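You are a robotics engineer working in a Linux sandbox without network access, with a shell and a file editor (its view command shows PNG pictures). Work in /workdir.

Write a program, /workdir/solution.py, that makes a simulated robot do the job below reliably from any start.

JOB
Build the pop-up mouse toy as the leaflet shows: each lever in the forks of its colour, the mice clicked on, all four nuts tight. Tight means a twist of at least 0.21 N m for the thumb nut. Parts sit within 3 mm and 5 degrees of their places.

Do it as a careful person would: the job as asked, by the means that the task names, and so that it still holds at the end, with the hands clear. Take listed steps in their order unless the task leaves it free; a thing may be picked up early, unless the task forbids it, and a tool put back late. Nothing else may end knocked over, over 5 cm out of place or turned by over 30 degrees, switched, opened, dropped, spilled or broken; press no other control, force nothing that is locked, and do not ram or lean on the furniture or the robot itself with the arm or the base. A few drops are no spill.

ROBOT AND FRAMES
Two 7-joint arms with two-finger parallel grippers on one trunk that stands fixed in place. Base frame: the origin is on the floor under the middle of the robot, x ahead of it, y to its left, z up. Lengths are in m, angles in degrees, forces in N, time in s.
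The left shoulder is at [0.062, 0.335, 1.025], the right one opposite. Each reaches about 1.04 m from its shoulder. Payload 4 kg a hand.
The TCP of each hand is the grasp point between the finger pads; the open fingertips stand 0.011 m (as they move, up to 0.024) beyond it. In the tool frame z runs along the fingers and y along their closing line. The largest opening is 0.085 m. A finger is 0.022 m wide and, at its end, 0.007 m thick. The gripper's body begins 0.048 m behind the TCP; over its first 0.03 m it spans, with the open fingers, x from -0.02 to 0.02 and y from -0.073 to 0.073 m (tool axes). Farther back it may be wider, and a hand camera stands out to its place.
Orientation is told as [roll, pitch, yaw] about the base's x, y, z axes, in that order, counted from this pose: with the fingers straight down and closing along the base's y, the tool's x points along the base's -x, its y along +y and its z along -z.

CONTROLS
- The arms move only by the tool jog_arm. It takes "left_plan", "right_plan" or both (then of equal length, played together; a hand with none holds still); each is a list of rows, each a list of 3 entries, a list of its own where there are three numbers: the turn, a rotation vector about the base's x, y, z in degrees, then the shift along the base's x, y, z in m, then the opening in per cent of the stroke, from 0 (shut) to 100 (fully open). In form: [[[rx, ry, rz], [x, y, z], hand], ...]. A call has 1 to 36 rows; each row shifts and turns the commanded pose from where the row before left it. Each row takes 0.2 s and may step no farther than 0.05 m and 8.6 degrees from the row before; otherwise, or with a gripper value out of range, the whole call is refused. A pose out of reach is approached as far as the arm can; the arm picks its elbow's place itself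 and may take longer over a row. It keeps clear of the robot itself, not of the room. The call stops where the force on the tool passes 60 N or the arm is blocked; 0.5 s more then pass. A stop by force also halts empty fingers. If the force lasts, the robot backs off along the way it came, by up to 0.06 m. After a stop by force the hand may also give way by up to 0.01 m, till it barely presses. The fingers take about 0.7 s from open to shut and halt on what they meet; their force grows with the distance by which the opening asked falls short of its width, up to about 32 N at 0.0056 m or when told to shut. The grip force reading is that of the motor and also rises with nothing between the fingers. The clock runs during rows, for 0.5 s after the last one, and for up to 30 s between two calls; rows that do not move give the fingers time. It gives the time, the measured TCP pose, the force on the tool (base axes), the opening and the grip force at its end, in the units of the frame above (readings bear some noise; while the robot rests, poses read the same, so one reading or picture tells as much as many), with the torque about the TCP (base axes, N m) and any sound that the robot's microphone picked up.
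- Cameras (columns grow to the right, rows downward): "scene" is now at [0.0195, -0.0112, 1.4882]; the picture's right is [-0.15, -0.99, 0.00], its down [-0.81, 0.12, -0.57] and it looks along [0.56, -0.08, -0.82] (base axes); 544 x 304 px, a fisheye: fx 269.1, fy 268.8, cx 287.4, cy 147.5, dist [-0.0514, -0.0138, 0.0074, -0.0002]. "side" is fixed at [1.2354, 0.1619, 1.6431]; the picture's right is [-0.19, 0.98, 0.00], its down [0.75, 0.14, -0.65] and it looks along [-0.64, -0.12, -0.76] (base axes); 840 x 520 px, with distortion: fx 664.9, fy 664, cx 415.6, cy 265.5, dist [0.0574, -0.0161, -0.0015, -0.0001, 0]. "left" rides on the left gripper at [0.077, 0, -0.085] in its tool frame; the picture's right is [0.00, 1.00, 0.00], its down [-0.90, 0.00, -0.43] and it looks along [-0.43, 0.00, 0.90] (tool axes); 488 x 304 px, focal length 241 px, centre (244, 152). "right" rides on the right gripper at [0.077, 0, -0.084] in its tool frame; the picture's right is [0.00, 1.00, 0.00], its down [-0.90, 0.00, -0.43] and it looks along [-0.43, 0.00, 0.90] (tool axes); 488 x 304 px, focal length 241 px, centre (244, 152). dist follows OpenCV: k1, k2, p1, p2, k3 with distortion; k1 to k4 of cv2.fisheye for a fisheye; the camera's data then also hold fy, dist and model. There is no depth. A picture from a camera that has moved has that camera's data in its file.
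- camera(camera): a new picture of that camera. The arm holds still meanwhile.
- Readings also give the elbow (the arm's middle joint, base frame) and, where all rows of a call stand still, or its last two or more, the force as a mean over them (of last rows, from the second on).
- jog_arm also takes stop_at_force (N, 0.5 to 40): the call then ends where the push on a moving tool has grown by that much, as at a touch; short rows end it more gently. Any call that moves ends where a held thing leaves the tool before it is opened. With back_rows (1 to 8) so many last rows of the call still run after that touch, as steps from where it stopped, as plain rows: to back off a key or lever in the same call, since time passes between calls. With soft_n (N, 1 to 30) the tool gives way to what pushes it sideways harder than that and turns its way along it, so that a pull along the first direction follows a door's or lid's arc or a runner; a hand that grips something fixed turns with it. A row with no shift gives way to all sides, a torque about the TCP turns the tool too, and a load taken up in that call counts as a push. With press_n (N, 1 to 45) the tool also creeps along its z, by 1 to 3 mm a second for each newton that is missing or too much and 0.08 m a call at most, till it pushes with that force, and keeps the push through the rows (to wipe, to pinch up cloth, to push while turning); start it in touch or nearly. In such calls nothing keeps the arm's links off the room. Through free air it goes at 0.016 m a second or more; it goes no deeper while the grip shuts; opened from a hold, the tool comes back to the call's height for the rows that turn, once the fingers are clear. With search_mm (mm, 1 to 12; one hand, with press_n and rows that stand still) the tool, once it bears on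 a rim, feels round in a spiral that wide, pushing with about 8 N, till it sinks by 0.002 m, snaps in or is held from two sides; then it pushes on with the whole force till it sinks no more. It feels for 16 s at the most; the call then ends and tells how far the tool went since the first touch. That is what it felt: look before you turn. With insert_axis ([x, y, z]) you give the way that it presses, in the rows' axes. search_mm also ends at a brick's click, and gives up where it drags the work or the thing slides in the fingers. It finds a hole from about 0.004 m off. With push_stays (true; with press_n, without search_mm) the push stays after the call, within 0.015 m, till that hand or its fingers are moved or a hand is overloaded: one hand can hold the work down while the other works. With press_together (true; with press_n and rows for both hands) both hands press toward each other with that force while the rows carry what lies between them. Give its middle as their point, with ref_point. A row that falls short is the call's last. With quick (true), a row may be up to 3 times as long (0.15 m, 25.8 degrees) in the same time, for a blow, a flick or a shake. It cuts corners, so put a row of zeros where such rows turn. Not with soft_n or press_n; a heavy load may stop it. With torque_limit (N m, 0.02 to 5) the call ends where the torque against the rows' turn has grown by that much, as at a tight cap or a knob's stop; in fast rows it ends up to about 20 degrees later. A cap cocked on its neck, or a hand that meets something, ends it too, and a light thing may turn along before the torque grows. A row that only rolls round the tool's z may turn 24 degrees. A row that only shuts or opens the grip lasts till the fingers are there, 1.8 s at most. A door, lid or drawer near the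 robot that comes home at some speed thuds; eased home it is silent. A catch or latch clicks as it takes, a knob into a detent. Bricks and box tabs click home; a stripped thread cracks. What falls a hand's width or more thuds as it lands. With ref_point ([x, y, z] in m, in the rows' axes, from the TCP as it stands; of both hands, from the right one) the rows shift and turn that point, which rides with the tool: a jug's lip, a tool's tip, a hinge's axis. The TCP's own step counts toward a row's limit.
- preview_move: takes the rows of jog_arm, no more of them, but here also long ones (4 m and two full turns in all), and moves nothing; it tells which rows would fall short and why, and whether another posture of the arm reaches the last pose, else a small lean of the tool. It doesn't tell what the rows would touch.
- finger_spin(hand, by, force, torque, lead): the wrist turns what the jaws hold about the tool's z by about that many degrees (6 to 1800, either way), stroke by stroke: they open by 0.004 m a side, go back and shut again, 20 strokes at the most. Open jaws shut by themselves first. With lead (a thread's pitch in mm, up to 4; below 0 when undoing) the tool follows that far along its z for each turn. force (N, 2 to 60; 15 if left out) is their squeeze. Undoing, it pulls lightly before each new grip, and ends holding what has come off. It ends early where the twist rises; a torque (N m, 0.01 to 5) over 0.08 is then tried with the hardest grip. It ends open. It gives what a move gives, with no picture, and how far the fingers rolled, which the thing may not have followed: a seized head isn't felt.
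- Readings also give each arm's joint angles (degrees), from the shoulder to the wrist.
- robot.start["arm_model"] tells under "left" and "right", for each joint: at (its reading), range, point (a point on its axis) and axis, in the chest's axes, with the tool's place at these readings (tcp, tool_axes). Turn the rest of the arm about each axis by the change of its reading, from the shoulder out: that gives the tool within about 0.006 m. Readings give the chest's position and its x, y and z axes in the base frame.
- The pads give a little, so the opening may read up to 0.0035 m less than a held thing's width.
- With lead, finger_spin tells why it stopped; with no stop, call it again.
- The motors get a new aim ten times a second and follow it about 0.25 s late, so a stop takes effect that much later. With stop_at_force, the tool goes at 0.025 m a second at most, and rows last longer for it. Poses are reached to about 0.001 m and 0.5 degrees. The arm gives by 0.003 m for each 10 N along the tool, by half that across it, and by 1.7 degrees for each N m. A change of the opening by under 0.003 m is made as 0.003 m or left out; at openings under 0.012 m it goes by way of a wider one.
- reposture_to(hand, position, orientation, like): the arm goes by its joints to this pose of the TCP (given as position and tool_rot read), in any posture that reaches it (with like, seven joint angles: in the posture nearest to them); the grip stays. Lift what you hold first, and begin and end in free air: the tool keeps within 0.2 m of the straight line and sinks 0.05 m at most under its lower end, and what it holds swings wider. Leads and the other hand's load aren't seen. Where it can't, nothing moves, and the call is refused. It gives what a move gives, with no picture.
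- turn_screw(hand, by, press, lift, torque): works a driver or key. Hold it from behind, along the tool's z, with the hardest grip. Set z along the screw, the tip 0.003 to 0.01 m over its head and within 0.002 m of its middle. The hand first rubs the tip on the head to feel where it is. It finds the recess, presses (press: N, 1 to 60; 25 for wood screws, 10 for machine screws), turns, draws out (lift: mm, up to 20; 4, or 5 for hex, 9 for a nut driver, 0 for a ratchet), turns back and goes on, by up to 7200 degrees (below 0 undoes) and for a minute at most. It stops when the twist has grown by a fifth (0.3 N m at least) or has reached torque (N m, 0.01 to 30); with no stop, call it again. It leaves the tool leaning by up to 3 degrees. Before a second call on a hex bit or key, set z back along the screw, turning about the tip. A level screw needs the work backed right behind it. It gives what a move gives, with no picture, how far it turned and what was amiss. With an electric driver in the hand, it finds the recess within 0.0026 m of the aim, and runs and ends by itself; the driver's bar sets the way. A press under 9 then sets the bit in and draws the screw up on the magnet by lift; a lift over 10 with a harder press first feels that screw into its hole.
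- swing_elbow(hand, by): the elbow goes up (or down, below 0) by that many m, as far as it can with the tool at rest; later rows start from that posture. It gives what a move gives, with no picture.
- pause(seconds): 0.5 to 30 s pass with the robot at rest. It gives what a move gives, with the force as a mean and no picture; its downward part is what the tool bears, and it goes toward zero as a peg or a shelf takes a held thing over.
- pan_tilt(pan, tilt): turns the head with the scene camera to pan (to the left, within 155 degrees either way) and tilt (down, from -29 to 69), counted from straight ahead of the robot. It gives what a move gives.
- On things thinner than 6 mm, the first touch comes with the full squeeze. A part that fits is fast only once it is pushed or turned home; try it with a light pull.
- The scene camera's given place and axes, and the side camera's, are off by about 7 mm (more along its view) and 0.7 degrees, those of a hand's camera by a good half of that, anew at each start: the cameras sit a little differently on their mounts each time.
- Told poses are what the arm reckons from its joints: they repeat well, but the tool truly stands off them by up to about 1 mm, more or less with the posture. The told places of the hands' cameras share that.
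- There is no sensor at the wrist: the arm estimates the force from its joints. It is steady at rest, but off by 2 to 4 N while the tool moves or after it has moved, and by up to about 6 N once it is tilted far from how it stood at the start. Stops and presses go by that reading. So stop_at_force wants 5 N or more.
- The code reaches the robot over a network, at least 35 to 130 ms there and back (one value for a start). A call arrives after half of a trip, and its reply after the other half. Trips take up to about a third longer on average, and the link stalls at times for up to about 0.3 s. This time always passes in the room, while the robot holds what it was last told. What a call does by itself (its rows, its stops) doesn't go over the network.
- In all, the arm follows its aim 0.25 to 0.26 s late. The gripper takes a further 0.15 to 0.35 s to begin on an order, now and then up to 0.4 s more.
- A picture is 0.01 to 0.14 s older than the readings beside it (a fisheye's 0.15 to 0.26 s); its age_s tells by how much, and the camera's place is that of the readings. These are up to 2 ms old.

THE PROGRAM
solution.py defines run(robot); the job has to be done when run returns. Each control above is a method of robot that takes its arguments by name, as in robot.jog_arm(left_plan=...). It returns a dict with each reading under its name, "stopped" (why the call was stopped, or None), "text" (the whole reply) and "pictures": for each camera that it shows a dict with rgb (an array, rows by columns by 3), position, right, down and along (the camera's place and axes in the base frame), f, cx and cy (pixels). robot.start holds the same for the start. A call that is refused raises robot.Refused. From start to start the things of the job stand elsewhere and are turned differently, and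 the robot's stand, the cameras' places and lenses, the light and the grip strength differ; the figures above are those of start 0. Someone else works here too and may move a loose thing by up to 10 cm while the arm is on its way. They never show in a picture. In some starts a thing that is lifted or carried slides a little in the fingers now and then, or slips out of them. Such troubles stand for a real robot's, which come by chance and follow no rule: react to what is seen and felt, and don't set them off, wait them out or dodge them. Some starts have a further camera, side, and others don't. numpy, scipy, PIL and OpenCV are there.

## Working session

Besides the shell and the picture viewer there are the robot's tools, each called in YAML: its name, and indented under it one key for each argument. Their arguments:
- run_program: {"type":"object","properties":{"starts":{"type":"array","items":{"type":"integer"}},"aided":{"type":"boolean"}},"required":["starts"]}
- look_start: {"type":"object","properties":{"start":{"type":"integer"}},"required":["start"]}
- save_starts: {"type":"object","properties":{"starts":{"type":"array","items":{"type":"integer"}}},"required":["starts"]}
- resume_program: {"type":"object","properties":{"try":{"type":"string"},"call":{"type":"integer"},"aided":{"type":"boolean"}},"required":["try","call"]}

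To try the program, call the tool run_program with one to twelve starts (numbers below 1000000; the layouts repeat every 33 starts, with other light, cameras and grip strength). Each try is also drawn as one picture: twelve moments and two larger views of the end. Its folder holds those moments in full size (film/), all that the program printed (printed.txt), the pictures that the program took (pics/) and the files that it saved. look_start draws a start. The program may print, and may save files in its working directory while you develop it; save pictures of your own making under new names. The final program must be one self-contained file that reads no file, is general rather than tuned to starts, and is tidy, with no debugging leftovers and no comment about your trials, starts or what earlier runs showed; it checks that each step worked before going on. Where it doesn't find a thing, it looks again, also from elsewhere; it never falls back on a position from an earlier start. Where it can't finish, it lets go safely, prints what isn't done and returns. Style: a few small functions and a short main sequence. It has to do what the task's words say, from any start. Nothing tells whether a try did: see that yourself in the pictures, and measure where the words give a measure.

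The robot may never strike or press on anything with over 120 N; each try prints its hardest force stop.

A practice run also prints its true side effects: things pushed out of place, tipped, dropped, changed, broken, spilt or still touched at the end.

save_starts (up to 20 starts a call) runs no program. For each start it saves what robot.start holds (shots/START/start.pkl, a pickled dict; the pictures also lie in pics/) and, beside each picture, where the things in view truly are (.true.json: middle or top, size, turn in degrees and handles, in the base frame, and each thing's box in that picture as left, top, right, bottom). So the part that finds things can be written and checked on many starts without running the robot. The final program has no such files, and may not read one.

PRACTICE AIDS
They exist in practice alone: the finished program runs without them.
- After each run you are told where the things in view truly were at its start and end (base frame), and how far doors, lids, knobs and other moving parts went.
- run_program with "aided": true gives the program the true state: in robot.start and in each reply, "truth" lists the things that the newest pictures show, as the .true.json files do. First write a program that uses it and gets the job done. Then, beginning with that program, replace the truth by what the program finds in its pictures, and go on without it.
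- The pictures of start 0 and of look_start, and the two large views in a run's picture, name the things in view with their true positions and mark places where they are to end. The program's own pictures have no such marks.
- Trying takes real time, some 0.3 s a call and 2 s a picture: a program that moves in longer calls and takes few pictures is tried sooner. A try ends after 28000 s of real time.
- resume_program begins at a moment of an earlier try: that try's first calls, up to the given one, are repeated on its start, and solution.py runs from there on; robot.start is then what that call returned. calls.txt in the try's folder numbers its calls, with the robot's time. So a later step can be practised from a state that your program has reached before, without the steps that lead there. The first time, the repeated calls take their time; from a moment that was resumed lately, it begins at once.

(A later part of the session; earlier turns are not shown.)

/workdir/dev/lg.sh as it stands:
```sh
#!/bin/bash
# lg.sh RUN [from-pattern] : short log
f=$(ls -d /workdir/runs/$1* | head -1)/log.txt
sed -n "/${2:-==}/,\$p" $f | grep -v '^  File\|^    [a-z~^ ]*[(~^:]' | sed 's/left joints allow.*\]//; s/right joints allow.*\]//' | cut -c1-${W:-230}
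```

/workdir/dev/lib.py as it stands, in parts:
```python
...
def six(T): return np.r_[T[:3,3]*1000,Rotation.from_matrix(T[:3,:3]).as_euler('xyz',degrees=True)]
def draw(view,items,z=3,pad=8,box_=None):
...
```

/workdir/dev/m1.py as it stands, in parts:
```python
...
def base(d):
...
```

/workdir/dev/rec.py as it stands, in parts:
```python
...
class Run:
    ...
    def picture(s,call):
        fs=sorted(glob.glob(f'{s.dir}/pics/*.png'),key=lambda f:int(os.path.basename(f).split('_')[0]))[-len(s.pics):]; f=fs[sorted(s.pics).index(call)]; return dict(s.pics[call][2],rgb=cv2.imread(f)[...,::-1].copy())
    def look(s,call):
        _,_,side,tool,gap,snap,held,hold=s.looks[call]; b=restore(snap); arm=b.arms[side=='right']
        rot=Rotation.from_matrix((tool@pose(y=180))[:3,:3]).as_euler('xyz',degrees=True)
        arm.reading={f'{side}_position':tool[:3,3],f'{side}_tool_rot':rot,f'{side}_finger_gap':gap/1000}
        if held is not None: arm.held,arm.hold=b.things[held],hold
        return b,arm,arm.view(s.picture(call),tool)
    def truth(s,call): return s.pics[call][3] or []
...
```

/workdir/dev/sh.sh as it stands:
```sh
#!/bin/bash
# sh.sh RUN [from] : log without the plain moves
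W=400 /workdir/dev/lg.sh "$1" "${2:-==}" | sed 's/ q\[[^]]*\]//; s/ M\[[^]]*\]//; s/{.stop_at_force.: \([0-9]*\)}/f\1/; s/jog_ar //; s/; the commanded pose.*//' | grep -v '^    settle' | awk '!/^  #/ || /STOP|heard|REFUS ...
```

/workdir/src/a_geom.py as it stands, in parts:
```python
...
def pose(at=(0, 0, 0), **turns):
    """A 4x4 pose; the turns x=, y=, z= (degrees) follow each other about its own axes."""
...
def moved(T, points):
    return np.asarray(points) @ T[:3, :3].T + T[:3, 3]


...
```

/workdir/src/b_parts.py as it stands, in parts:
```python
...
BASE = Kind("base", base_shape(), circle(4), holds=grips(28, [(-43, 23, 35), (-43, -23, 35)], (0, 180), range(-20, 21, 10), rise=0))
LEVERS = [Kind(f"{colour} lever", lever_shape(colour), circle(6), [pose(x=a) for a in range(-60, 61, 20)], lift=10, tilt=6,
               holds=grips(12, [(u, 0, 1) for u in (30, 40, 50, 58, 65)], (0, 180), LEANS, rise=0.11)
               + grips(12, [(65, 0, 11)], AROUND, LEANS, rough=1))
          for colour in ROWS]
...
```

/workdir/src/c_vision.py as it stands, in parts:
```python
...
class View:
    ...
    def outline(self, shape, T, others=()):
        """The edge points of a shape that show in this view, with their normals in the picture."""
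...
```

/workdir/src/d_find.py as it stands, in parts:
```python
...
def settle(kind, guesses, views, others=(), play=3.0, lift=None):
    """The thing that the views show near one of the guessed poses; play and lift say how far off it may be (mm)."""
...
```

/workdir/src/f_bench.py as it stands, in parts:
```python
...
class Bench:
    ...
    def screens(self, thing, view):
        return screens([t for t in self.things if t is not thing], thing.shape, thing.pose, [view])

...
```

```bash
cd /workdir; A=1 W=170 dev/sh.sh 016_start132 "== mouse on the blue" | sed -n '/- lower/,/inspect/p' | head -22; echo; echo 133; W=190 dev/sh.sh 016_start133 | sed -n '1,/no way to move/p' | grep -v '^- \|^over\|see_base\|see_mounted\|^inspect.*True' | cut -c1-190 | tail -62
```

```text
- lower
  #548 t1127 r 2  p[680.6 -22.6 841.1] r[-0.1 9.8 -102.7] F[-1.1 -0.1 -0.8] g21.3  
  #549 t1129 r 10 f6 p[680.6 -22.5 835.5] r[-0.1 9.8 -102.7] F[-0.1 0.3 -0.6] g21.3 STOP row 8 (right hand) touch 
over mouse [0.1 -0.2 8.2]
- click_home
  #550 t1130 r 1  p[680.6 -22.3 835.6] r[0.0 9.2 -102.6] F[-0.1 0.3 -0.9] g21.3  
over mouse [0.1 -0.0 8.3]
  #551 t1133 r 14 f14 p[680.8 -21.9 833.3] r[0.1 9.5 -102.6] F[-5.3 -2.6 11.0] g21.3  
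over mouse [0.3 0.4 6.0]
  #552 t1136 r 12 f18 p[681.4 -19.5 829.4] r[0.4 10.0 -102.5] F[-6.9 -1.8 20.4] g21.7  
over mouse [0.9 2.8 2.1]
  #553 t1139 r 10 f22 p[681.7 -18.6 824.5] r[0.4 10.2 -102.4] F[-10.0 -3.7 25.1] g21.7  heard: snap
- let_go
  #554 t1141 r 3  p[681.3 -18.6 824.9] r[0.4 10.2 -102.4] F[-1.0 -1.0 -0.6] g36.0  
  #555 t1143 r 4  p[680.2 -22.2 838.2] r[0.1 9.1 -102.5] F[0.1 -1.3 -2.2] g35.7  
  #556 t1144 r 4  p[680.7 -21.6 852.8] r[-0.1 9.1 -102.5] F[-0.9 -1.1 -2.5] g84.7  
see_base [657.5 3.0 749.5 -0.2 0.2 3.3] d[0.1 -0.3 0.2][-0.0 -0.1 0.0] err[-0.4 -0.9 -0.5] yaw0.3 tilt 0.3/0
misfit mouse on the blue lever [0.6 0.6 2.1 -4.4 0.5 5.4] across 0.9 up 2.1 turn 6.9 fast True err[-0.5 -0.8 1.2] yaw-0.4 tilt 4.6/4
inspect mouse on the blue lever False
- lower
  #596 t1234 l 2  p[681.4 -61.9 841.4] r[0.8 5.9 139.4] F[0.4 0.0 0.7] g22.0  
  #597 t1236 l 10 f6 p[681.1 -61.5 834.7] r[0.8 5.9 139.4] F[1.0 0.3 1.1] g22.0 STOP row 9 (left hand) touch 

133
!! build: Mishap the green lever is not where it was
== survey
survey 82s leaflet 0.74 [918.7 108.4 767.9 -1.1 0.5 -10.5]; lever tray 0.76 [711.7 364.7 748.4 -0.4 -0.0 0.1]; spacer tray 0.72 [708.9 -244.8 748.4 0.1 0.2 -0.0]; base 0.00 [663.4 73.7 749.0
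== make_room (state at call 162, t323)
== green lever (state at call 162, t323)
plan 0.4s green lever left w12 pick [758.7 531.4 784.6 179.8 -10.2 67.4] lean 10 put [645.5 382.5 791.7 180.0 -10.0 -45.0] lean 10 final False
see_part green lever [819.0 561.2 754.9 -0.1 -0.2 -158.1] d[-1.3 1.8 1.7][1.2 1.0 -0.4] err[-0.3 1.8 -0.1] yaw-0.1 tilt 0.3/0
plan 0.7s green lever left w12 pick [769.4 541.3 776.9 180.0 -9.8 21.9] lean 10 put [648.0 368.5 781.8 180.0 -10.0 -90.0] lean 10 final False
see_part green lever [819.2 560.6 755.0 0.0 0.0 -157.9] d[0.3 -0.6 0.1][0.0 -0.3 0.2] err[-0.1 1.2 -0.0] yaw0.1 tilt 0.0/0
plan 0.7s green lever left w12 pick [769.7 540.4 776.7 180.0 -10.0 22.1] lean 10 put [648.0 368.5 781.8 180.0 -10.0 -90.0] lean 10 final False
plan 0.3s green lever left w12 pick [648.0 355.0 781.0 180.0 0.0 90.0] lean 0 put [663.6 96.8 804.1 -179.9 -0.2 -8.6] lean 0 final True
see_part green lever [649.4 318.4 759.8 -0.1 -0.7 90.3] d[1.4 3.4 -0.2][0.7 -0.1 0.3] err[0.4 2.2 -0.1] yaw0.3 tilt 0.7/0
plan 0.3s green lever left w12 pick [649.3 358.1 781.3 -180.0 -0.7 90.3] lean 1 put [663.6 96.8 804.1 -179.9 -0.2 -8.6] lean 0 final True
see_held [623.4 102.1 866.0 0.1 1.1 -8.2] d[-1.0 -0.1 0.5][0.1 1.2 0.3] score 0.65 err[0.5 -0.3 -0.1] yaw-0.2 tilt 1.1/1
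see_held [624.0 102.6 806.7 -0.6 -2.1 -8.4] d[0.4 -0.4 -2.0][-0.5 -1.4 0.2] score 0.65 err[0.5 0.5 -1.0] yaw0.6 tilt 2.2/1
misfit green lever [-0.4 0.2 -0.4 0.0 0.0 -0.1] across 0.5 up -0.4 turn 0.1 fast False err[-0.5 1.0 -2.1] yaw0.4 tilt 0.4/0
== blue lever (state at call 190, t410)
plan 0.4s blue lever left w12 pick [773.2 269.1 789.5 180.0 -9.9 0.0] lean 10 put [642.3 53.7 804.3 179.9 -10.4 -8.5] lean 10 final True
see_part blue lever [745.6 269.3 767.4 -0.4 -0.5 0.2] d[-1.0 0.3 -0.4][-0.3 -0.6 0.1] err[0.5 0.5 -1.5] yaw0.2 tilt 0.7/0
plan 0.3s blue lever left w12 pick [781.9 269.4 789.5 180.0 -10.5 0.2] lean 11 put [652.2 52.2 804.4 179.9 -10.4 -8.5] lean 10 final True
see_held [614.7 57.8 866.0 -0.3 0.4 -8.3] d[-1.0 0.5 -0.1][0.0 0.7 -0.0] score 0.68 err[0.7 1.6 -1.0] yaw-0.3 tilt 0.5/0
see_held [616.1 57.5 804.4 -0.2 -1.4 -8.8] d[-0.5 0.1 -3.3][-0.1 -0.9 -0.1] score 0.68 err[-0.3 1.2 -4.4] yaw0.2 tilt 1.4/1
misfit blue lever [-0.2 -0.1 -0.9 0.5 0.2 0.1] across 0.2 up -0.9 turn 0.6 fast False err[-0.1 0.1 -2.5] yaw0.5 tilt 0.2/0
== white lever (state at call 206, t438)
plan 0.3s white lever left w12 pick [808.1 396.8 790.9 180.0 -10.5 -0.0] lean 11 put [670.1 3.1 804.9 179.6 -10.3 -8.5] lean 10 final True
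see_part white lever [745.6 397.3 768.0 -0.5 -0.2 0.1] d[-1.2 0.5 -0.5][0.3 0.4 0.1] err[0.6 0.4 -1.0] yaw0.1 tilt 0.5/0
plan 0.4s white lever left w12 pick [807.1 397.3 790.0 180.0 -10.2 0.1] lean 10 put [670.1 3.1 804.9 179.6 -10.3 -8.5] lean 10 final True
see_held [608.2 11.6 863.1 -0.7 -0.5 -8.3] d[-1.5 0.0 -2.8][-0.0 -0.2 0.1] score 0.56 err[-1.0 0.4 -3.8] yaw-0.3 tilt 0.8/0
see_held [610.1 11.4 806.9 -0.1 -0.9 -8.2] d[0.2 -0.2 -0.6][-0.1 -0.4 0.0] score 0.53 err[-1.1 1.2 -3.9] yaw-0.2 tilt 0.9/0
misfit white lever [-0.6 1.0 -1.2 0.5 0.5 -0.1] across 1.1 up -1.2 turn 0.7 fast False err[-0.3 0.6 -3.2] yaw0.4 tilt 0.2/0
== mouse on the red lever (state at call 222, t467)
plan 4.2s mouse left w27 pick [543.7 322.4 780.6 169.8 -9.8 20.0] lean 14 put [667.9 370.2 787.4 169.8 -9.8 20.0] lean 14 final False
see_part mouse [542.8 334.1 765.4 -100.9 16.6 -160.5] d[-0.8 1.1 2.8][6.8 -18.0 0.8] err[2.0 0.7 2.9] yaw-130.5 tilt 100.4/103
plan 2.4s mouse left w27 pick [543.7 323.6 783.4 169.8 -9.8 24.4] lean 14 put [635.7 333.8 787.4 169.8 -9.8 24.4] lean 14 final False
  #228 t487 l 3  p[545.5 327.1 794.9] r[10.0 10.5 -155.3] F[-0.8 -0.9 -0.8] g0.0 STOP row 3 (left hand): the held thing left the tool 
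!! grip: Mishap the fingers missed the mouse
!! take: Mishap the fingers missed the mouse
!! build: Mishap the fingers missed the mouse
== survey
survey 69s leaflet 0.73 [918.6 107.6 767.8 -1.0 0.2 -10.4]; lever tray 0.78 [711.6 364.7 748.3 -0.3 0.1 0.1]; spacer tray 0.71 [708.9 -244.8 748.3 0.0 -0.0 -0.0]; base 0.00 [663.3 73.7 748.9
== make_room (state at call 272, t549)
== mouse on the red lever (state at call 272, t549)
plan 1.3s mouse left w22 pick [525.1 292.6 774.9 180.0 40.0 126.9] lean 40 put [816.9 -37.6 775.5 180.0 -40.0 -30.0] lean 40 final True
see_part mouse [536.4 277.7 760.8 -78.6 -67.5 28.0] d[-2.4 3.4 2.8][-6.5 0.9 2.2] err[-2.1 3.4 0.9] yaw78.0 tilt 85.7/85
plan 1.5s mouse left w22 pick [523.4 294.1 779.1 180.0 30.0 128.6] lean 30 put [820.3 -30.7 773.9 180.0 -50.0 -60.0] lean 50 final True
plan 1.4s mouse right w22 pick [821.4 -45.8 777.2 180.0 -20.0 15.0] lean 20 put [692.4 132.3 827.3 179.7 -20.2 66.8] lean 20 final True
see_part mouse [828.1 -46.4 750.1 0.0 0.0 145.9] d[0.1 -2.4 0.0][-0.0 -0.1 -154.1] err[-0.9 -0.3 0.7] yaw0.9 tilt 0.1/0
plan 2.2s mouse right w22 pick [819.1 -50.7 776.6 179.9 -30.0 25.9] lean 30 put [611.3 275.0 781.6 180.0 -30.0 30.0] lean 30 final False
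plan 1.3s mouse left w22 pick [620.0 280.0 781.6 180.0 0.0 60.0] lean 0 put [695.1 138.6 826.7 -179.7 0.1 -98.3] lean 0 final True
see_part mouse [620.8 281.6 755.1 -0.0 0.1 149.7] d[0.8 1.6 -0.0][-0.0 -0.1 -0.3] err[0.7 1.7 0.7] yaw0.7 tilt 0.1/0
plan 0.8s mouse left w22 pick [620.7 281.7 781.6 179.9 -0.0 59.7] lean 0 put [695.1 138.6 826.7 -179.7 0.1 -98.3] lean 0 final True
see_held [695.6 139.2 860.6 -0.9 -0.4 -4.0] d[0.1 0.9 0.5][-0.8 0.1 4.1] score 0.50 err[-0.5 0.4 0.2] yaw22.0 tilt 0.9/1
see_held [693.3 138.6 821.7 -0.6 0.5 -4.5] d[-0.2 0.1 -0.4][0.2 0.1 3.6] score 0.53 err[-0.6 0.7 -0.6] yaw25.5 tilt 0.8/0
  #306 t670 l 10 f6 p[693.3 138.0 832.7] r[0.3 0.1 73.8] F[-2.7 -0.6 -0.5] g21.3 STOP row 9 (left hand) touch 
  #308 t674 l 12 f14 p[694.1 137.6 831.4] r[0.2 0.1 73.8] F[-2.2 -1.2 0.6] g21.3 STOP row 12 (left hand) touch 
  #310 t680 l 14 f22 p[693.7 137.2 818.1] r[-0.1 0.1 73.9] F[-3.7 0.3 13.7] g21.3  heard: snap
misfit mouse on the red lever [0.7 -0.1 0.4 0.2 -0.1 -29.1] across 0.5 up 0.4 turn 29.3 fast True err[-0.2 0.6 -1.8] yaw0.3 tilt 0.5/1
inspect mouse on the red lever False
misfit mouse on the red lever [0.7 -0.1 0.4 0.2 -0.1 -29.1] across 0.5 up 0.4 turn 29.3 fast True err[-0.2 0.6 -1.8] yaw0.3 tilt 0.5/1
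plan 1.1s mouse left w22 pick [693.9 138.7 826.0 179.6 -0.3 -67.7] lean 1 put [693.7 139.1 825.6 179.2 0.0 -38.4] lean 1 final True
see_part mouse [700.6 154.3 761.2 -92.1 56.9 105.8] d[6.8 15.8 -38.4][117.8 13.0 -114.5] err[-6.4 12.1 -54.1] yaw143.8 tilt 91.2/1
!! plan: Mishap no way to move the mouse
```

```bash
cd /workdir; echo 135; W=200 dev/sh.sh 016_start135 | grep -v '^- \|^over\|see_base\|see_mounted\|^inspect.*True\|^== make\|^!! take\|^!! build\|^!! make\|^survey' | sed -n '1,/no way to move/p' | grep -v 'lever\|see_held\|touch' | cut -c1-170 | tail -48
```

```text
135
plan 1.1s mouse left w22 pick [503.8 352.1 781.6 179.9 -0.0 63.3] lean 0 put [618.7 21.0 827.2 180.0 -0.3 -88.7] lean 0 final True
  #145 t307 l 12 f14 p[619.9 20.4 827.7] r[0.1 -0.3 91.3] F[-1.6 1.5 9.8] g22.1  heard: snap
plan 2.1s mouse left w22 pick [507.6 162.8 780.4 180.0 40.0 62.5] lean 40 put [457.6 -416.9 780.5 180.0 -40.0 -60.0] lean 40 final True
see_part mouse [501.5 143.6 767.8 -104.6 14.2 -30.0] d[4.4 1.1 3.9][-12.2 22.6 0.2] err[1.4 0.4 -0.6] yaw-133.0 tilt 104.1/103
plan 1.7s mouse left w22 pick [511.5 163.9 780.7 180.0 40.0 63.7] lean 40 put [457.6 -416.9 780.5 180.0 -40.0 -60.0] lean 40 final True
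plan 0.7s mouse right w22 pick [464.0 -428.0 781.6 180.0 0.0 -30.0] lean 0 put [619.7 -25.2 827.4 179.9 0.1 30.9] lean 0 final True
see_part mouse [458.5 -419.7 755.1 0.0 -0.0 -139.0] d[-5.5 8.3 0.0][-0.0 -0.0 -79.0] err[-1.5 1.3 0.7] yaw-1.0 tilt 0.0/0
plan 0.6s mouse right w22 pick [458.5 -419.7 781.6 180.0 -0.0 -34.0] lean 0 put [619.7 -25.2 827.4 -179.9 0.1 105.9] lean 0 final True
  #176 t379 r 8 f22 p[619.6 -23.1 819.9] r[0.2 -1.1 -73.7] F[-5.7 -3.7 20.6] g21.2  heard: snap
plan 0.9s mouse right w22 pick [619.1 -24.5 827.2 179.5 -0.6 85.1] lean 1 put [618.4 -25.1 827.2 179.8 0.2 91.3] lean 0 final True
see_part mouse [619.0 -24.7 799.6 1.1 -0.1 -5.0] d[-0.4 -0.4 -1.1][0.6 0.4 -0.1] err[-1.0 -0.9 -1.7] yaw-0.0 tilt 1.1/0
plan 0.9s mouse right w22 pick [618.9 -25.2 826.1 179.9 -1.1 85.0] lean 1 put [618.4 -25.1 827.2 179.8 0.2 91.3] lean 0 final True
plan 0.6s mouse left w22 pick [466.9 296.5 782.0 178.3 -8.8 14.3] lean 9 put [616.0 -72.8 828.2 179.6 -10.1 16.3] lean 10 final True
see_part mouse [470.1 296.7 755.1 -0.1 0.0 -0.5] d[0.3 0.2 0.2][1.8 -0.8 0.5] err[0.1 -0.3 0.7] yaw-0.5 tilt 0.1/0
plan 0.6s mouse left w22 pick [470.1 296.7 781.6 179.9 0.0 14.5] lean 0 put [619.3 -71.8 827.6 179.6 -0.1 16.2] lean 0 final True
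  #207 t436 l 12 f18 p[621.5 -72.6 827.1] r[0.7 -0.2 -163.7] F[-2.8 1.5 18.9] g21.2  heard: snap
plan 2.8s mouse left w27 pick [394.4 293.6 778.8 170.0 0.0 15.5] lean 10 put [468.0 337.4 786.7 170.0 0.0 75.5] lean 10 final False
see_part mouse [397.1 305.2 765.1 -101.0 5.7 -166.2] d[2.1 0.9 3.6][-2.8 10.5 1.5] err[1.5 0.3 2.5] yaw-130.2 tilt 100.9/103
plan 3.0s mouse left w27 pick [396.3 294.5 782.4 170.0 0.0 14.9] lean 10 put [468.0 337.5 786.7 170.0 0.0 74.9] lean 10 final False
!! grip: Mishap the fingers missed the mouse
== survey
plan 4.2s mouse left w27 pick [402.2 282.5 780.7 169.8 9.8 11.5] lean 14 put [467.0 239.3 788.0 169.8 9.8 11.5] lean 14 final False
see_part mouse [400.6 291.6 767.4 -143.0 44.1 154.1] d[0.2 0.7 1.6][14.1 -46.5 -29.7] err[0.8 -0.1 -0.4] yaw163.1 tilt 125.0/126
plan 4.5s mouse right w22 pick [405.7 274.8 787.6 180.0 -30.0 106.9] lean 30 put [484.7 -440.0 778.8 180.0 50.0 -30.0] lean 50 final True
see_part mouse [399.3 291.3 770.9 -124.4 10.2 -171.2] d[-1.3 -0.3 3.5][-11.8 36.0 24.8] err[-0.7 -0.6 3.4] yaw-162.2 tilt 123.7/126
plan 6.2s mouse right w22 pick [403.8 275.2 789.6 180.0 -30.0 105.7] lean 30 put [464.0 -398.4 777.5 -180.0 50.0 -90.0] lean 50 final True
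!! grip: Mishap the fingers missed the mouse
== survey
plan 6.8s mouse right w27 pick [395.0 287.6 779.3 168.5 -29.5 18.3] lean 31 put [510.0 304.0 787.2 168.5 -29.5 78.3] lean 31 final False
see_part mouse [400.8 300.1 761.4 -92.6 -12.5 -167.0] d[-1.1 0.4 1.3][-0.0 -2.0 -0.2] err[-1.2 -0.2 0.8] yaw122.0 tilt 92.5/97
plan 9.1s mouse right w27 pick [393.9 288.0 780.6 168.5 -29.5 18.1] lean 31 put [510.0 304.0 787.2 168.5 -29.5 78.1] lean 31 final False
!! grip: Mishap the fingers missed the mouse
== survey
plan 8.5s mouse right w27 pick [402.1 282.1 781.8 -169.4 19.7 -145.1] lean 22 put [476.0 -423.5 789.4 -169.4 19.7 34.9] lean 22 final False
see_part mouse [403.2 295.4 762.9 102.9 -30.2 22.0] d[0.0 1.3 1.1][-69.5 120.5 26.3] err[-0.4 0.6 0.3] yaw-29.0 tilt 101.1/103
plan 7.1s mouse right w27 pick [404.7 285.1 782.8 -169.8 9.8 -149.6] lean 14 put [472.9 -425.5 789.4 -169.8 9.8 30.4] lean 14 final False
  #370 t811 r 3  p[403.1 290.1 797.3] r[-9.3 -10.7 30.2] F[0.5 -0.1 -0.7] g0.0 STOP row 1 (right hand): the force on the tool passed its limit at 74 N (the readings are f
!! grip: Mishap the fingers missed the mouse
== survey
plan 4.7s mouse right w27 pick [410.1 279.3 781.7 169.4 -19.7 41.4] lean 22 put [485.9 226.8 789.4 169.4 -19.7 71.4] lean 22 final False
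see_part mouse [408.6 291.8 760.9 -83.4 -21.6 -145.3] d[-1.1 0.4 2.1][-2.6 3.4 -1.1] err[-1.3 -0.0 1.3] yaw77.7 tilt 83.9/85
plan 6.0s mouse right w27 pick [411.6 281.7 783.7 169.8 -9.8 38.9] lean 14 put [484.8 236.0 789.4 169.8 -9.8 98.9] lean 14 final False
  #420 t924 r 3  p[410.3 287.6 797.2] r[9.3 10.7 -141.2] F[-1.6 -1.2 -1.6] g0.0 STOP row 3 (right hand): the held thing left the tool stops so far: 1, the hardest at 74 N
!! grip: Mishap the fingers missed the mouse
== survey
plan 3.6s mouse left w27 pick [428.3 290.4 782.8 167.0 39.3 35.7] lean 41 put [497.1 346.2 790.1 167.0 39.3 35.7] lean 41 final False
see_part mouse [408.1 283.2 757.0 -104.9 60.6 -145.6] d[-5.9 -6.7 -5.3][73.7 -76.1 -15.2] err[-4.9 -7.0 -4.8] yaw94.4 tilt 97.2/103
!! plan: Mishap no way to move the mouse
```

```bash
cd /workdir; for r in 134 136; do echo $r; A=1 W=190 dev/sh.sh 016_start$r | grep -B9 -A12 -m1 'held thing left' ; done
```

```text
134
  #61 t131 l 13  p[516.4 524.6 833.9] r[0.0 -14.6 166.5] F[1.9 0.5 0.6] g85.2  
see_part green lever [540.0 520.2 765.4 -1.0 4.4 166.7] d[-0.4 1.3 1.1][0.0 0.9 0.2] err[-0.6 0.3 -1.3] yaw0.7 tilt 4.5/5
plan 0.5s green lever left w12 pick [515.9 525.9 785.6 180.0 15.6 -13.3] lean 16 put [552.0 125.6 805.6 -179.9 20.1 177.2] lean 20 final True
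- grip
  #63 t134 l 4  p[515.9 526.1 834.0] r[-0.1 -15.7 166.5] F[3.3 1.1 1.5] g19.6  
  #64 t135 l 2  p[516.4 526.0 810.3] r[-0.1 -15.7 166.5] F[1.8 -1.2 0.5] g19.6  
  #65 t137 l 8 f7 p[515.9 525.5 785.8] r[-0.1 -15.7 166.5] F[1.0 -1.1 1.6] g19.6  
  #66 t138 l 3  p[515.9 525.5 785.8] r[-0.1 -15.7 166.5] F[0.9 -1.1 1.5] g12.0  
- line_up
  #67 t140 l 28  p[518.9 485.3 896.1] r[3.1 -11.8 148.9] F[0.3 1.5 0.2] g0.0 STOP row 6 (left hand): the held thing left the tool 
!! line_up: Mishap stopped in row 6 (left hand): the held thing left the tool
!! build: Mishap stopped in row 6 (left hand): the held thing left the tool
- clear_hands
  #68 t142 l 3  p[519.0 485.0 895.9] r[3.2 -11.8 148.9] F[0.5 1.6 0.8] g18.0  
  #69 t143 l 1  p[519.0 485.0 895.9] r[3.2 -11.8 148.9] F[0.4 1.6 0.9] g18.0  
  #70 t145 repost l   p[400.0 559.7 1000.1] r[0.0 0.1 -155.0] F[-0.2 0.8 0.0] g18.0  
  #71 t146 r 3  p[400.1 -560.1 999.7] r[0.1 0.2 155.2] F[0.0 -0.2 0.7] g85.2  
  #72 t147 r 1  p[400.1 -560.1 999.7] r[0.1 0.2 155.2] F[0.1 -0.1 0.7] g85.2  
  #73 t150 repost r   p[400.0 -559.7 1000.3] r[0.0 -0.3 155.0] F[1.2 -1.2 1.2] g85.2  
== survey
  #74 t152 l 8  p[420.1 500.2 970.2] r[-0.2 24.8 -179.9] F[-1.3 0.5 0.9] g85.2  
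  #76 t155 l 8  p[420.0 300.3 969.9] r[0.2 25.1 179.9] F[0.0 1.3 1.4] g85.2  
136
  #236 t509 l 12 f18 p[628.6 39.1 831.2] r[0.1 -0.2 -144.6] F[-4.2 -0.2 13.0] g22.1  
over mouse [0.8 0.4 3.8]
  #237 t512 l 12 f22 p[629.3 39.6 819.9] r[0.1 -0.1 -144.6] F[-3.0 0.8 13.9] g21.6  
over mouse [1.5 0.9 -7.5]
  #238 t513 l 2 f26 p[629.3 39.3 819.2] r[0.2 -0.2 -144.6] F[-1.4 0.4 13.9] g21.6  
- let_go
  #239 t516 l 3  p[629.2 39.6 819.2] r[0.2 -0.2 -144.6] F[1.1 0.2 1.4] g36.5  
  #240 t517 l 4  p[628.8 39.7 845.6] r[-0.1 -0.6 -144.6] F[0.1 -0.6 -0.6] g36.5  
  #241 t519 l 3  p[630.6 38.8 854.2] r[0.4 -0.3 -144.6] F[1.1 0.5 10.5] g0.0  
  #242 t520 l 3  p[626.6 40.7 855.2] r[-0.6 -0.5 -144.8] F[1.6 -1.1 0.1] g0.0 STOP row 3 (left hand): the held thing left the tool 
over mouse [-1.9 1.6 2.8]
  #243 t523 l 12 f25 p[628.6 39.5 853.9] r[-0.1 -0.3 -144.8] F[0.4 0.8 12.0] g0.0  
over mouse [0.1 0.4 1.5]
  #244 t526 l 12 f32 p[629.8 38.6 852.0] r[0.4 0.0 -144.8] F[-1.4 2.3 22.4] g0.0  heard: snap
  #245 t527 l 3  p[626.3 40.7 853.6] r[-0.7 -0.5 -144.8] F[-0.1 -0.5 1.7] g0.0  
  #246 t528 l 4  p[626.9 40.8 869.3] r[-0.5 -0.4 -144.8] F[0.9 0.4 -0.1] g85.1  
see_base [609.7 65.9 750.0 0.2 0.6 -10.1] d[0.0 0.1 -0.1][0.1 -0.0 0.1] err[-1.9 -0.3 0.0] yaw-0.1 tilt 0.6/0
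misfit mouse on the blue lever [0.0 0.5 2.7 2.8 3.7 0.4] across 0.6 up 2.7 turn 4.7 fast True err[-1.1 -1.2 2.0] yaw0.3 tilt 5.2/4
inspect mouse on the blue lever False
misfit mouse on the blue lever [0.0 0.5 2.7 2.8 3.7 0.4] across 0.6 up 2.7 turn 4.7 fast True err[-1.1 -1.2 2.0] yaw0.3 tilt 5.2/4
- take
plan 0.5s mouse left w22 pick [629.7 38.0 829.8 -175.3 2.2 20.3] lean 5 put [628.3 39.0 827.2 -179.6 0.4 19.4] lean 1 final True
```

```bash
cd /workdir; A=1 W=190 dev/sh.sh 016_start136 "== mouse on the white" | head -42; echo 137;  W=190 dev/sh.sh 016_start137 | grep -B3 '^!! \(see\|plan\)' | grep -v '^- \|^--' | head -44
```

```text
== mouse on the white lever (state at call 258, t545)
- take
plan 2.3s mouse left w22 pick [417.2 570.2 780.2 163.1 -28.6 -8.9] lean 33 put [468.0 321.2 778.9 180.0 50.0 -75.0] lean 50 final True
  #259 t553 l 19  p[417.1 569.8 830.4] r[17.2 28.5 171.2] F[1.1 -0.4 0.3] g85.1  
see_part mouse [436.5 558.4 765.0 -99.9 8.5 67.3] d[1.0 -0.9 0.0][-5.4 1.8 -2.4] err[0.0 0.3 2.6] yaw-131.7 tilt 99.8/103
plan 2.1s mouse left w22 pick [418.5 569.7 780.2 163.1 -28.6 -10.3] lean 33 put [468.0 321.2 778.9 180.0 50.0 -75.0] lean 50 final True
- grip
  #261 t557 l 4  p[418.5 569.1 829.7] r[16.6 28.4 169.7] F[1.2 -1.5 0.7] g35.5  
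  #262 t558 l 2  p[418.4 569.5 805.5] r[16.7 28.4 169.7] F[0.6 0.2 0.6] g35.5  
  #263 t561 l 8 f7 p[418.2 569.8 780.7] r[16.7 28.4 169.7] F[0.8 -1.0 -0.1] g35.5  
  #264 t562 l 3  p[417.9 570.2 782.4] r[17.2 28.6 169.9] F[0.2 -0.6 5.5] g19.5  
- set_down
  #265 t563 l 19  p[418.2 570.2 850.9] r[16.9 28.6 169.6] F[1.3 -0.5 -0.5] g0.0 STOP row 2 (left hand): the held thing left the tool 
!! set_down: Mishap stopped in row 2 (left hand): the held thing left the tool
!! build: Mishap stopped in row 2 (left hand): the held thing left the tool
- clear_hands
  #266 t565 l 3  p[418.2 570.1 851.1] r[17.0 28.7 169.6] F[2.6 -0.6 -0.2] g28.0  
  #267 t566 l 1  p[417.8 570.8 888.8] r[16.8 28.6 169.6] F[0.3 -1.2 -0.3] g28.0  
  #268 t570 repost l   p[400.2 560.1 1000.2] r[-0.2 0.0 -155.3] F[0.0 0.7 -0.7] g28.0  
  #269 t571 r 3  p[400.5 -560.1 1000.1] r[0.2 -0.1 154.9] F[-1.0 0.3 0.7] g85.1  
  #270 t572 r 1  p[400.5 -560.1 1000.1] r[0.2 -0.1 154.9] F[-1.1 0.3 0.7] g85.1  
  #271 t575 repost r   p[400.0 -559.8 999.8] r[0.1 -0.3 154.9] F[-2.5 -1.1 0.0] g85.1  
== survey
  #272 t578 l 8  p[419.1 500.1 970.2] r[0.2 24.9 -179.7] F[0.1 1.1 -0.6] g85.1  
  #274 t580 l 8  p[420.7 300.0 969.9] r[0.1 24.9 -179.6] F[0.0 -0.3 -1.2] g85.1  
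  #276 t583 l 8  p[419.8 99.9 970.0] r[0.3 25.2 -179.7] F[0.0 0.6 0.2] g85.1  
  #278 t586 l 7  p[580.4 100.0 969.8] r[0.3 25.1 -179.7] F[0.7 -0.2 0.3] g85.1  
  #280 t588 l 8  p[579.6 299.9 970.3] r[-0.1 25.2 179.9] F[1.0 -1.9 0.6] g85.1  
  #282 t590 l 8  p[579.7 499.6 969.5] r[-0.1 25.1 179.9] F[1.3 -2.4 0.2] g85.1  
  #284 t592 l 7  p[740.2 500.4 969.6] r[0.0 24.8 180.0] F[-1.0 -1.4 -0.1] g85.1  
  #286 t595 l 8  p[740.0 299.9 970.2] r[0.0 24.9 179.9] F[1.0 -0.6 0.5] g85.1  
  #288 t597 l 8  p[739.6 100.0 969.6] r[0.0 25.0 180.0] F[0.3 -2.2 0.2] g85.1  
  #290 t601 l 18  p[400.2 560.2 999.9] r[0.2 0.0 -155.1] F[1.2 -0.5 1.2] g85.1  
  #291 t605 r 8  p[419.4 -500.5 970.3] r[-0.1 25.3 -179.9] F[-1.2 -1.0 1.7] g85.1  
  #293 t607 r 8  p[420.1 -299.9 970.7] r[-0.1 25.2 -179.8] F[-2.2 -1.1 0.5] g85.1  
  #295 t610 r 8  p[419.8 -99.7 970.1] r[-0.1 25.2 -179.9] F[-2.8 -1.1 0.9] g85.1  
  #297 t612 r 7  p[580.4 -100.4 970.1] r[0.0 24.9 -179.8] F[-1.8 -1.6 1.4] g85.1  
  #299 t614 r 8  p[580.3 -300.1 969.7] r[0.0 25.0 179.7] F[-1.8 -1.4 -0.5] g85.1  
  #301 t617 r 8  p[579.7 -499.9 970.1] r[0.1 25.0 179.7] F[-0.6 0.1 0.6] g85.1  
  #303 t619 r 7  p[739.9 -499.7 969.2] r[-0.1 25.0 -179.8] F[-2.2 -1.8 0.7] g85.1  
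  #305 t621 r 8  p[740.2 -299.6 969.7] r[0.2 25.1 -179.8] F[-1.4 -0.5 0.3] g85.1  
  #307 t624 r 8  p[739.5 -100.5 969.6] r[-0.1 25.0 179.8] F[-2.1 -0.4 0.9] g85.1  
137
== make_room (state at call 44, t72)
plan 0.5s nut right w29 pick [520.1 -173.6 778.5 179.2 -0.2 -24.8] lean 1 put [480.0 96.0 777.2 180.0 0.0 45.0] lean 0 final True
!! see_part: Mishap the nut is not where it was
== mouse on the green lever (state at call 206, t427)
plan 0.9s mouse left w22 pick [517.5 296.2 783.2 179.5 -10.1 15.1] lean 10 put [650.6 -22.6 827.9 -179.8 -9.6 14.8] lean 10 final True
!! see_part: Mishap the mouse is not where it was
survey 72s leaflet 0.54 [840.6 27.8 758.4 -0.3 -0.4 -5.4]; lever tray 0.80 [610.9 264.9 748.9 -0.0 -0.1 0.1]; spacer tray 0.66 [608.9 -344.6 748.9 0.4 -0.1 -0.2]; base 0.00 [632.1 -44.0 750.
== make_room (state at call 253, t502)
!! plan: Mishap no way to move the mouse
  #455 t949 r 24 f12 p[682.8 -148.0 884.5] r[-0.4 0.2 -165.5] F[-1.7 -0.2 -0.9] g18.5 STOP row 5 (right hand) touch 
over spacer [0.7 -0.2 61.0]
!! see_base: Mishap the base has moved
see_held [682.8 -147.9 887.3 0.3 -0.2 44.6] d[-0.4 -0.1 -0.6][0.2 0.1 0.0] score 0.54 err[-1.2 -0.9 -0.7] yaw-12.4 tilt 0.4/1
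!! see_base: Mishap the base has moved
see_held [683.1 -147.8 887.6 0.0 0.1 44.5] d[-0.4 -0.1 -0.4][-0.1 0.2 0.0] score 0.54 err[-0.9 -0.8 -0.4] yaw-13.5 tilt 0.1/0
!! see_base: Mishap the base has moved
== make_room (state at call 616, t1258)
plan 2.5s spacer right w20 pick [711.0 -172.7 785.5 180.0 3.3 -40.3] lean 3 put [529.8 -428.2 786.3 180.0 6.7 -70.3] lean 7 final False
!! see_part: Mishap the spacer is not where it was
survey 46s leaflet 0.58 [838.9 25.9 765.4 -1.3 -0.9 -5.7]; lever tray 0.80 [611.0 264.7 748.7 -0.1 -0.2 0.0]; spacer tray 0.66 [609.0 -344.7 748.9 0.4 -0.1 -0.2]; base 0.00 [633.5 -43.5 750.
== make_room (state at call 662, t1358)
!! plan: Mishap no way to move the spacer
survey 55s leaflet 0.56 [838.7 26.0 766.6 -1.2 -1.0 -5.7]; lever tray 0.80 [610.9 264.9 748.8 -0.1 -0.1 0.1]; spacer tray 0.67 [609.0 -344.7 749.0 0.4 -0.0 -0.2]; base 0.00 [633.6 -43.3 750.
== make_room (state at call 706, t1449)
!! plan: Mishap no way to move the spacer
survey 66s leaflet 0.55 [838.3 23.7 766.5 -1.2 -1.2 -5.6]; lever tray 0.80 [611.0 264.8 748.8 -0.0 -0.1 0.1]; spacer tray 0.67 [609.0 -344.5 749.1 0.4 -0.0 -0.2]; base 0.00 [633.6 -43.5 750.
== make_room (state at call 750, t1541)
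!! plan: Mishap no way to move the spacer
```

```bash
cd /workdir; A=1 W=170 dev/sh.sh 016_start137 "== rear right spacer" | sed -n '/- line_up/,/clear_hands/p' | head -24;  W=180 dev/sh.sh 016_start136 "== mouse on the white" | sed -n '/== survey/,/does not sit/p' | grep -v '^- \|^over\|^!! \(build\|take\)' | head -36
```

```text
- line_up
  #449 t938 r 10  p[681.7 -147.4 918.0] r[0.1 0.2 -165.4] F[-0.1 -0.4 -1.9] g18.5  
see_held [681.7 -147.4 887.0 -0.4 0.4 14.6] d[-0.1 0.1 -1.0][-0.5 0.5 -0.0] score 0.57 err[-1.3 -0.4 -1.0] yaw23.6 tilt 0.6/0
see_base [633.2 -43.0 750.5 -0.0 0.1 -0.6] d[0.4 0.3 0.1][-0.2 0.1 -0.0] err[0.3 -0.0 0.5] yaw-0.6 tilt 0.1/0
- lower
  #451 t940 r 3  p[681.6 -147.5 903.3] r[-0.4 0.3 -165.4] F[-0.3 -1.2 -1.1] g18.5  
  #452 t944 r 18 f6 p[682.3 -148.2 884.8] r[-0.4 0.2 -165.5] F[0.0 0.2 -1.7] g18.5 STOP row 18 (right hand) touch 
over spacer [0.2 -0.4 61.3]
- slide_home
  #453 t946 r 24 f7 p[682.3 -148.1 884.9] r[-0.3 0.3 -165.5] F[-0.2 0.0 -1.2] g18.5 STOP row 4 (right hand) touch 
over spacer [0.2 -0.3 61.4]
  #454 t947 r 24 f9 p[682.4 -148.2 885.0] r[-0.4 0.3 -165.5] F[-0.1 -0.3 -0.5] g18.5 STOP row 4 (right hand) touch 
over spacer [0.3 -0.4 61.5]
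  #455 t949 r 24 f12 p[682.8 -148.0 884.5] r[-0.4 0.2 -165.5] F[-1.7 -0.2 -0.9] g18.5 STOP row 5 (right hand) touch 
over spacer [0.7 -0.2 61.0]
  #456 t954 r 24 f15 p[682.5 -148.2 822.7] r[-0.4 0.3 -165.5] F[0.3 -0.3 1.6] g18.5  
- let_go
  #457 t956 r 3  p[682.3 -147.9 822.8] r[-0.4 0.3 -165.5] F[-0.8 -0.5 1.0] g34.3  
  #458 t958 r 4  p[682.6 -147.4 858.7] r[-0.4 0.3 -165.5] F[-0.9 -1.7 -0.9] g34.3  
  #459 t959 r 4  p[681.9 -147.9 873.3] r[-0.4 0.5 -165.5] F[0.3 -1.4 0.2] g84.8  
!! see_base: Mishap the base has moved
!! inspect: Mishap the base has moved
!! build: Mishap the base has moved
- clear_hands
== survey
survey 78s leaflet 0.55 [741.3 117.6 755.2 0.5 -0.2 -5.6]; lever tray 0.83 [557.5 366.1 747.6 0.6 0.5 -0.3]; spacer tray 0.70 [559.4 -242.7 747.4 0.9 0.3 -0.2]; base 0.00 [609.4 67
== make_room (state at call 309, t628)
== mouse on the white lever (state at call 309, t628)
plan 2.9s mouse left w22 pick [423.5 561.5 779.9 163.1 -28.6 9.6] lean 33 put [468.0 321.2 778.9 180.0 50.0 -75.0] lean 50 final True
see_part mouse [445.6 554.6 760.8 -82.4 -22.7 84.6] d[1.2 -2.4 -0.8][-7.7 -0.5 -0.2] err[-0.9 -0.8 1.5] yaw75.6 tilt 83.0/85
plan 3.4s mouse left w22 pick [438.8 554.9 782.5 180.0 0.0 -2.4] lean 0 put [515.6 417.7 788.0 180.0 -0.0 57.6] lean 0 final False
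plan 2.8s mouse right w22 pick [507.0 404.1 782.9 180.0 -40.0 57.6] lean 40 put [428.0 4.9 775.5 180.0 40.0 90.0] lean 40 final True
see_part mouse [518.3 422.9 766.4 -92.9 -28.5 147.2] d[-0.9 -0.5 0.6][71.5 94.8 -8.8] err[-0.3 0.6 0.8] yaw116.2 tilt 92.6/103
plan 2.9s mouse right w22 pick [505.4 403.9 781.3 180.0 -40.0 55.8] lean 40 put [428.0 4.9 775.5 180.0 40.0 90.0] lean 40 final True
plan 1.0s mouse left w22 pick [428.0 -8.0 776.6 180.0 0.0 -45.0] lean 0 put [619.9 -4.6 826.2 -179.1 -0.1 34.6] lean 1 final True
see_part mouse [426.9 -0.2 750.1 -0.0 0.0 154.0] d[-1.1 7.8 0.0][0.0 0.0 -116.0] err[-1.1 0.7 0.7] yaw-0.0 tilt 0.0/0
plan 0.7s mouse right w22 pick [426.9 -0.3 776.6 180.0 -0.0 109.0] lean 0 put [619.9 -4.6 826.2 -179.9 0.9 -55.4] lean 1 final True
see_part mouse [427.7 -0.8 750.1 0.0 -0.0 153.6] d[0.9 -0.6 0.0][-0.0 0.0 -0.4] err[-0.3 0.2 0.7] yaw-0.4 tilt 0.0/0
plan 0.5s mouse right w22 pick [427.7 -0.8 776.6 -180.0 0.0 108.6] lean 0 put [619.9 -4.6 826.2 -179.9 0.9 -55.4] lean 1 final True
see_held [619.0 -3.5 859.9 0.4 0.6 -10.2] d[-0.5 0.6 0.5][-0.2 0.1 0.2] score 0.63 err[0.1 0.4 0.5] yaw-0.2 tilt 0.7/1
see_base [612.7 67.7 750.2 0.3 -0.2 -10.1] d[3.3 -0.0 0.5][-0.5 -0.6 -0.1] err[0.5 1.4 0.2] yaw-0.1 tilt 0.4/0
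see_mounted white lever [0.2 1.1 -0.0 0.0 -0.0 -0.3] err[0.3 1.5 -0.3] yaw-0.4 tilt 0.4/0
see_held [622.1 -4.4 822.7 0.3 0.4 -10.8] d[-0.0 -0.1 -0.2][-0.1 0.3 -0.7] score 0.62 err[-0.8 0.6 0.4] yaw-0.8 tilt 0.5/0
see_base [612.5 67.3 750.4 0.4 -0.3 -10.0] d[-0.1 -0.3 0.2][0.0 -0.2 0.0] err[0.2 1.1 0.4] yaw-0.0 tilt 0.5/0
see_mounted white lever [0.0 1.2 -0.0 0.0 0.0 -0.3] err[-0.0 1.2 -0.3] yaw-0.4 tilt 0.5/0
  #346 t757 r 12 f6 p[622.2 -4.6 835.4] r[-0.7 0.2 125.2] F[-0.6 -0.6 3.0] g22.1 STOP row 9 (right hand) touch 
  #348 t762 r 14 f14 p[622.0 -5.0 832.5] r[-1.3 -0.3 124.8] F[-1.6 0.0 2.3] g22.1 STOP row 14 (right hand) touch 
  #355 t776 r 3  p[619.7 -5.8 856.3] r[0.0 -0.2 125.3] F[-1.2 -1.2 3.4] g0.0 STOP row 3 (right hand): the held thing left the tool 
  #359 t787 r 3  p[622.4 -4.0 851.7] r[-1.0 -0.2 125.3] F[-2.6 0.3 17.8] g0.0  heard: snap
see_base [612.7 67.4 750.3 0.3 -0.2 -10.1] d[0.2 0.1 -0.1][-0.0 0.1 -0.0] err[0.5 1.2 0.3] yaw-0.1 tilt 0.4/0
misfit mouse on the white lever [-0.2 0.1 1.3 -2.3 1.1 -3.3] across 0.7 up 1.3 turn 3.9 fast False err[0.3 0.9 0.9] yaw-0.3 tilt 2.1/3
inspect mouse on the white lever False
misfit mouse on the white lever [-0.2 0.1 1.3 -2.3 1.1 -3.3] across 0.7 up 1.3 turn 3.9 fast False err[0.3 0.9 0.9] yaw-0.3 tilt 2.1/3
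plan 1.2s mouse left w22 pick [622.6 -3.7 828.7 178.8 1.8 16.7] lean 2 put [622.2 -4.0 827.5 -179.8 -0.3 19.6] lean 0 final True
see_part mouse [619.5 -5.8 801.6 -2.3 1.2 -13.7] d[-2.4 -1.3 -0.7][-0.3 0.3 -0.3] err[-2.1 -0.3 0.2] yaw-0.7 tilt 2.6/3
plan 0.8s mouse left w22 pick [620.3 -4.9 828.0 178.6 2.2 16.3] lean 3 put [622.2 -4.0 827.5 -179.8 -0.3 19.6] lean 0 final True
  #377 t823 l 3  p[620.9 -3.2 858.3] r[-0.3 0.3 -160.6] F[-1.4 -0.6 -0.4] g0.0 STOP row 3 (left hand): the held thing left the tool 
see_base [610.2 66.4 750.4 0.5 0.6 -10.1] d[-2.5 -1.0 0.1][0.3 0.8 -0.1] err[-1.4 -0.0 0.4] yaw-0.1 tilt 0.8/0
misfit mouse on the white lever [0.3 0.0 1.2 0.1 0.6 4.5] across 0.8 up 1.2 turn 4.8 fast False err[-1.2 -1.1 1.5] yaw-0.7 tilt 1.3/0
inspect mouse on the white lever False
```

```bash
cd /workdir/dev; export OMP_NUM_THREADS=1 OPENBLAS_NUM_THREADS=1; cat > /tmp/t.py <<'E'
import sys; sys.path.insert(0,'/workdir/dev')
from rec import *
r=Run('016_start134'); ims=[]
for c in (85,87): ims.append(r.picture(c)['rgb'][...,::-1]); print([t for t in r.truth(c) if 'green' in t['name']])
r=Run('016_start137'); b,arm,v=r.look(460); 
for c in (460,): 
    see=settle(BASE,[b.base.pose],[v],b.screens(b.base,v),play=2); print(see.score,six(see.pose), len(v.outline(BASE.shape,see.pose,b.screens(b.base,v))[0]))
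    ims.append(draw(v,[(BASE.shape,see.pose)],1,box_=(0,0,488,304)))
r=Run('016_start133'); ims.append(r.picture(max(c for c in r.looks if c<306))['rgb'][...,::-1])
cv2.imwrite('/tmp/a.png',cv2.resize(np.vstack([np.hstack(ims[:2]),np.hstack(ims[2:])]),None,fx=1.4,fy=1.4,interpolation=cv2.INTER_CUBIC))
# lever rests
sh=LEVERS[0].shape; vol=np.array([h.volume for h in sh.hulls[:5]]); com=(vol@np.array([h.points.mean(0) for h in sh.hulls[:5]]))/vol.sum(); print('com',com*1000)
for roll in range(0,181,10):
    hs=[(moved(pose(y=p,x=roll),com)[2]-moved(pose(y=p,x=roll),sh.corners)[:,2].min(),p) for p in np.arange(-15,15,.25)]
    print(roll,np.round(min(hs)[0]*1000,2),min(hs)[1],end=' | ')
E
python /tmp/t.py
```

```text
[{'name': 'green paddle lever', 'centre': [0.542, 0.525, 0.763], 'size': [0.034, 0.142, 0.032], 'yaw': -103.0, 'tilt': 172, 'foot_top_z': [0.737, 0.789]}]
[{'name': 'green paddle lever', 'centre': [0.542, 0.525, 0.763], 'size': [0.034, 0.142, 0.032], 'yaw': -103.0, 'tilt': 172, 'foot_top_z': [0.737, 0.789]}]
0.472931966298242 [633.5  -43.21 750.75   0.19   0.03  -0.34] 853
com [3.05 0.   2.19]
0 7.19 0.0 | 10 8.12 0.0 | 20 9.31 0.25 | 30 10.92 1.25 | 40 12.22 2.0 | 50 13.13 2.75 | 60 13.64 3.5 | 70 13.74 4.0 | 80 13.47 4.5 | 90 13.56 5.5 | 100 14.48 5.5 | 110 15.66 4.25 | 120 16.86 2.25 | 130 17.69 -0.25 | 140 18.41 -2.0 | 150 18.62 -3.75 | 160 18.35 -5.25 | 170 17.46 -6.75 | 180 16.08 -8.25 | 
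```

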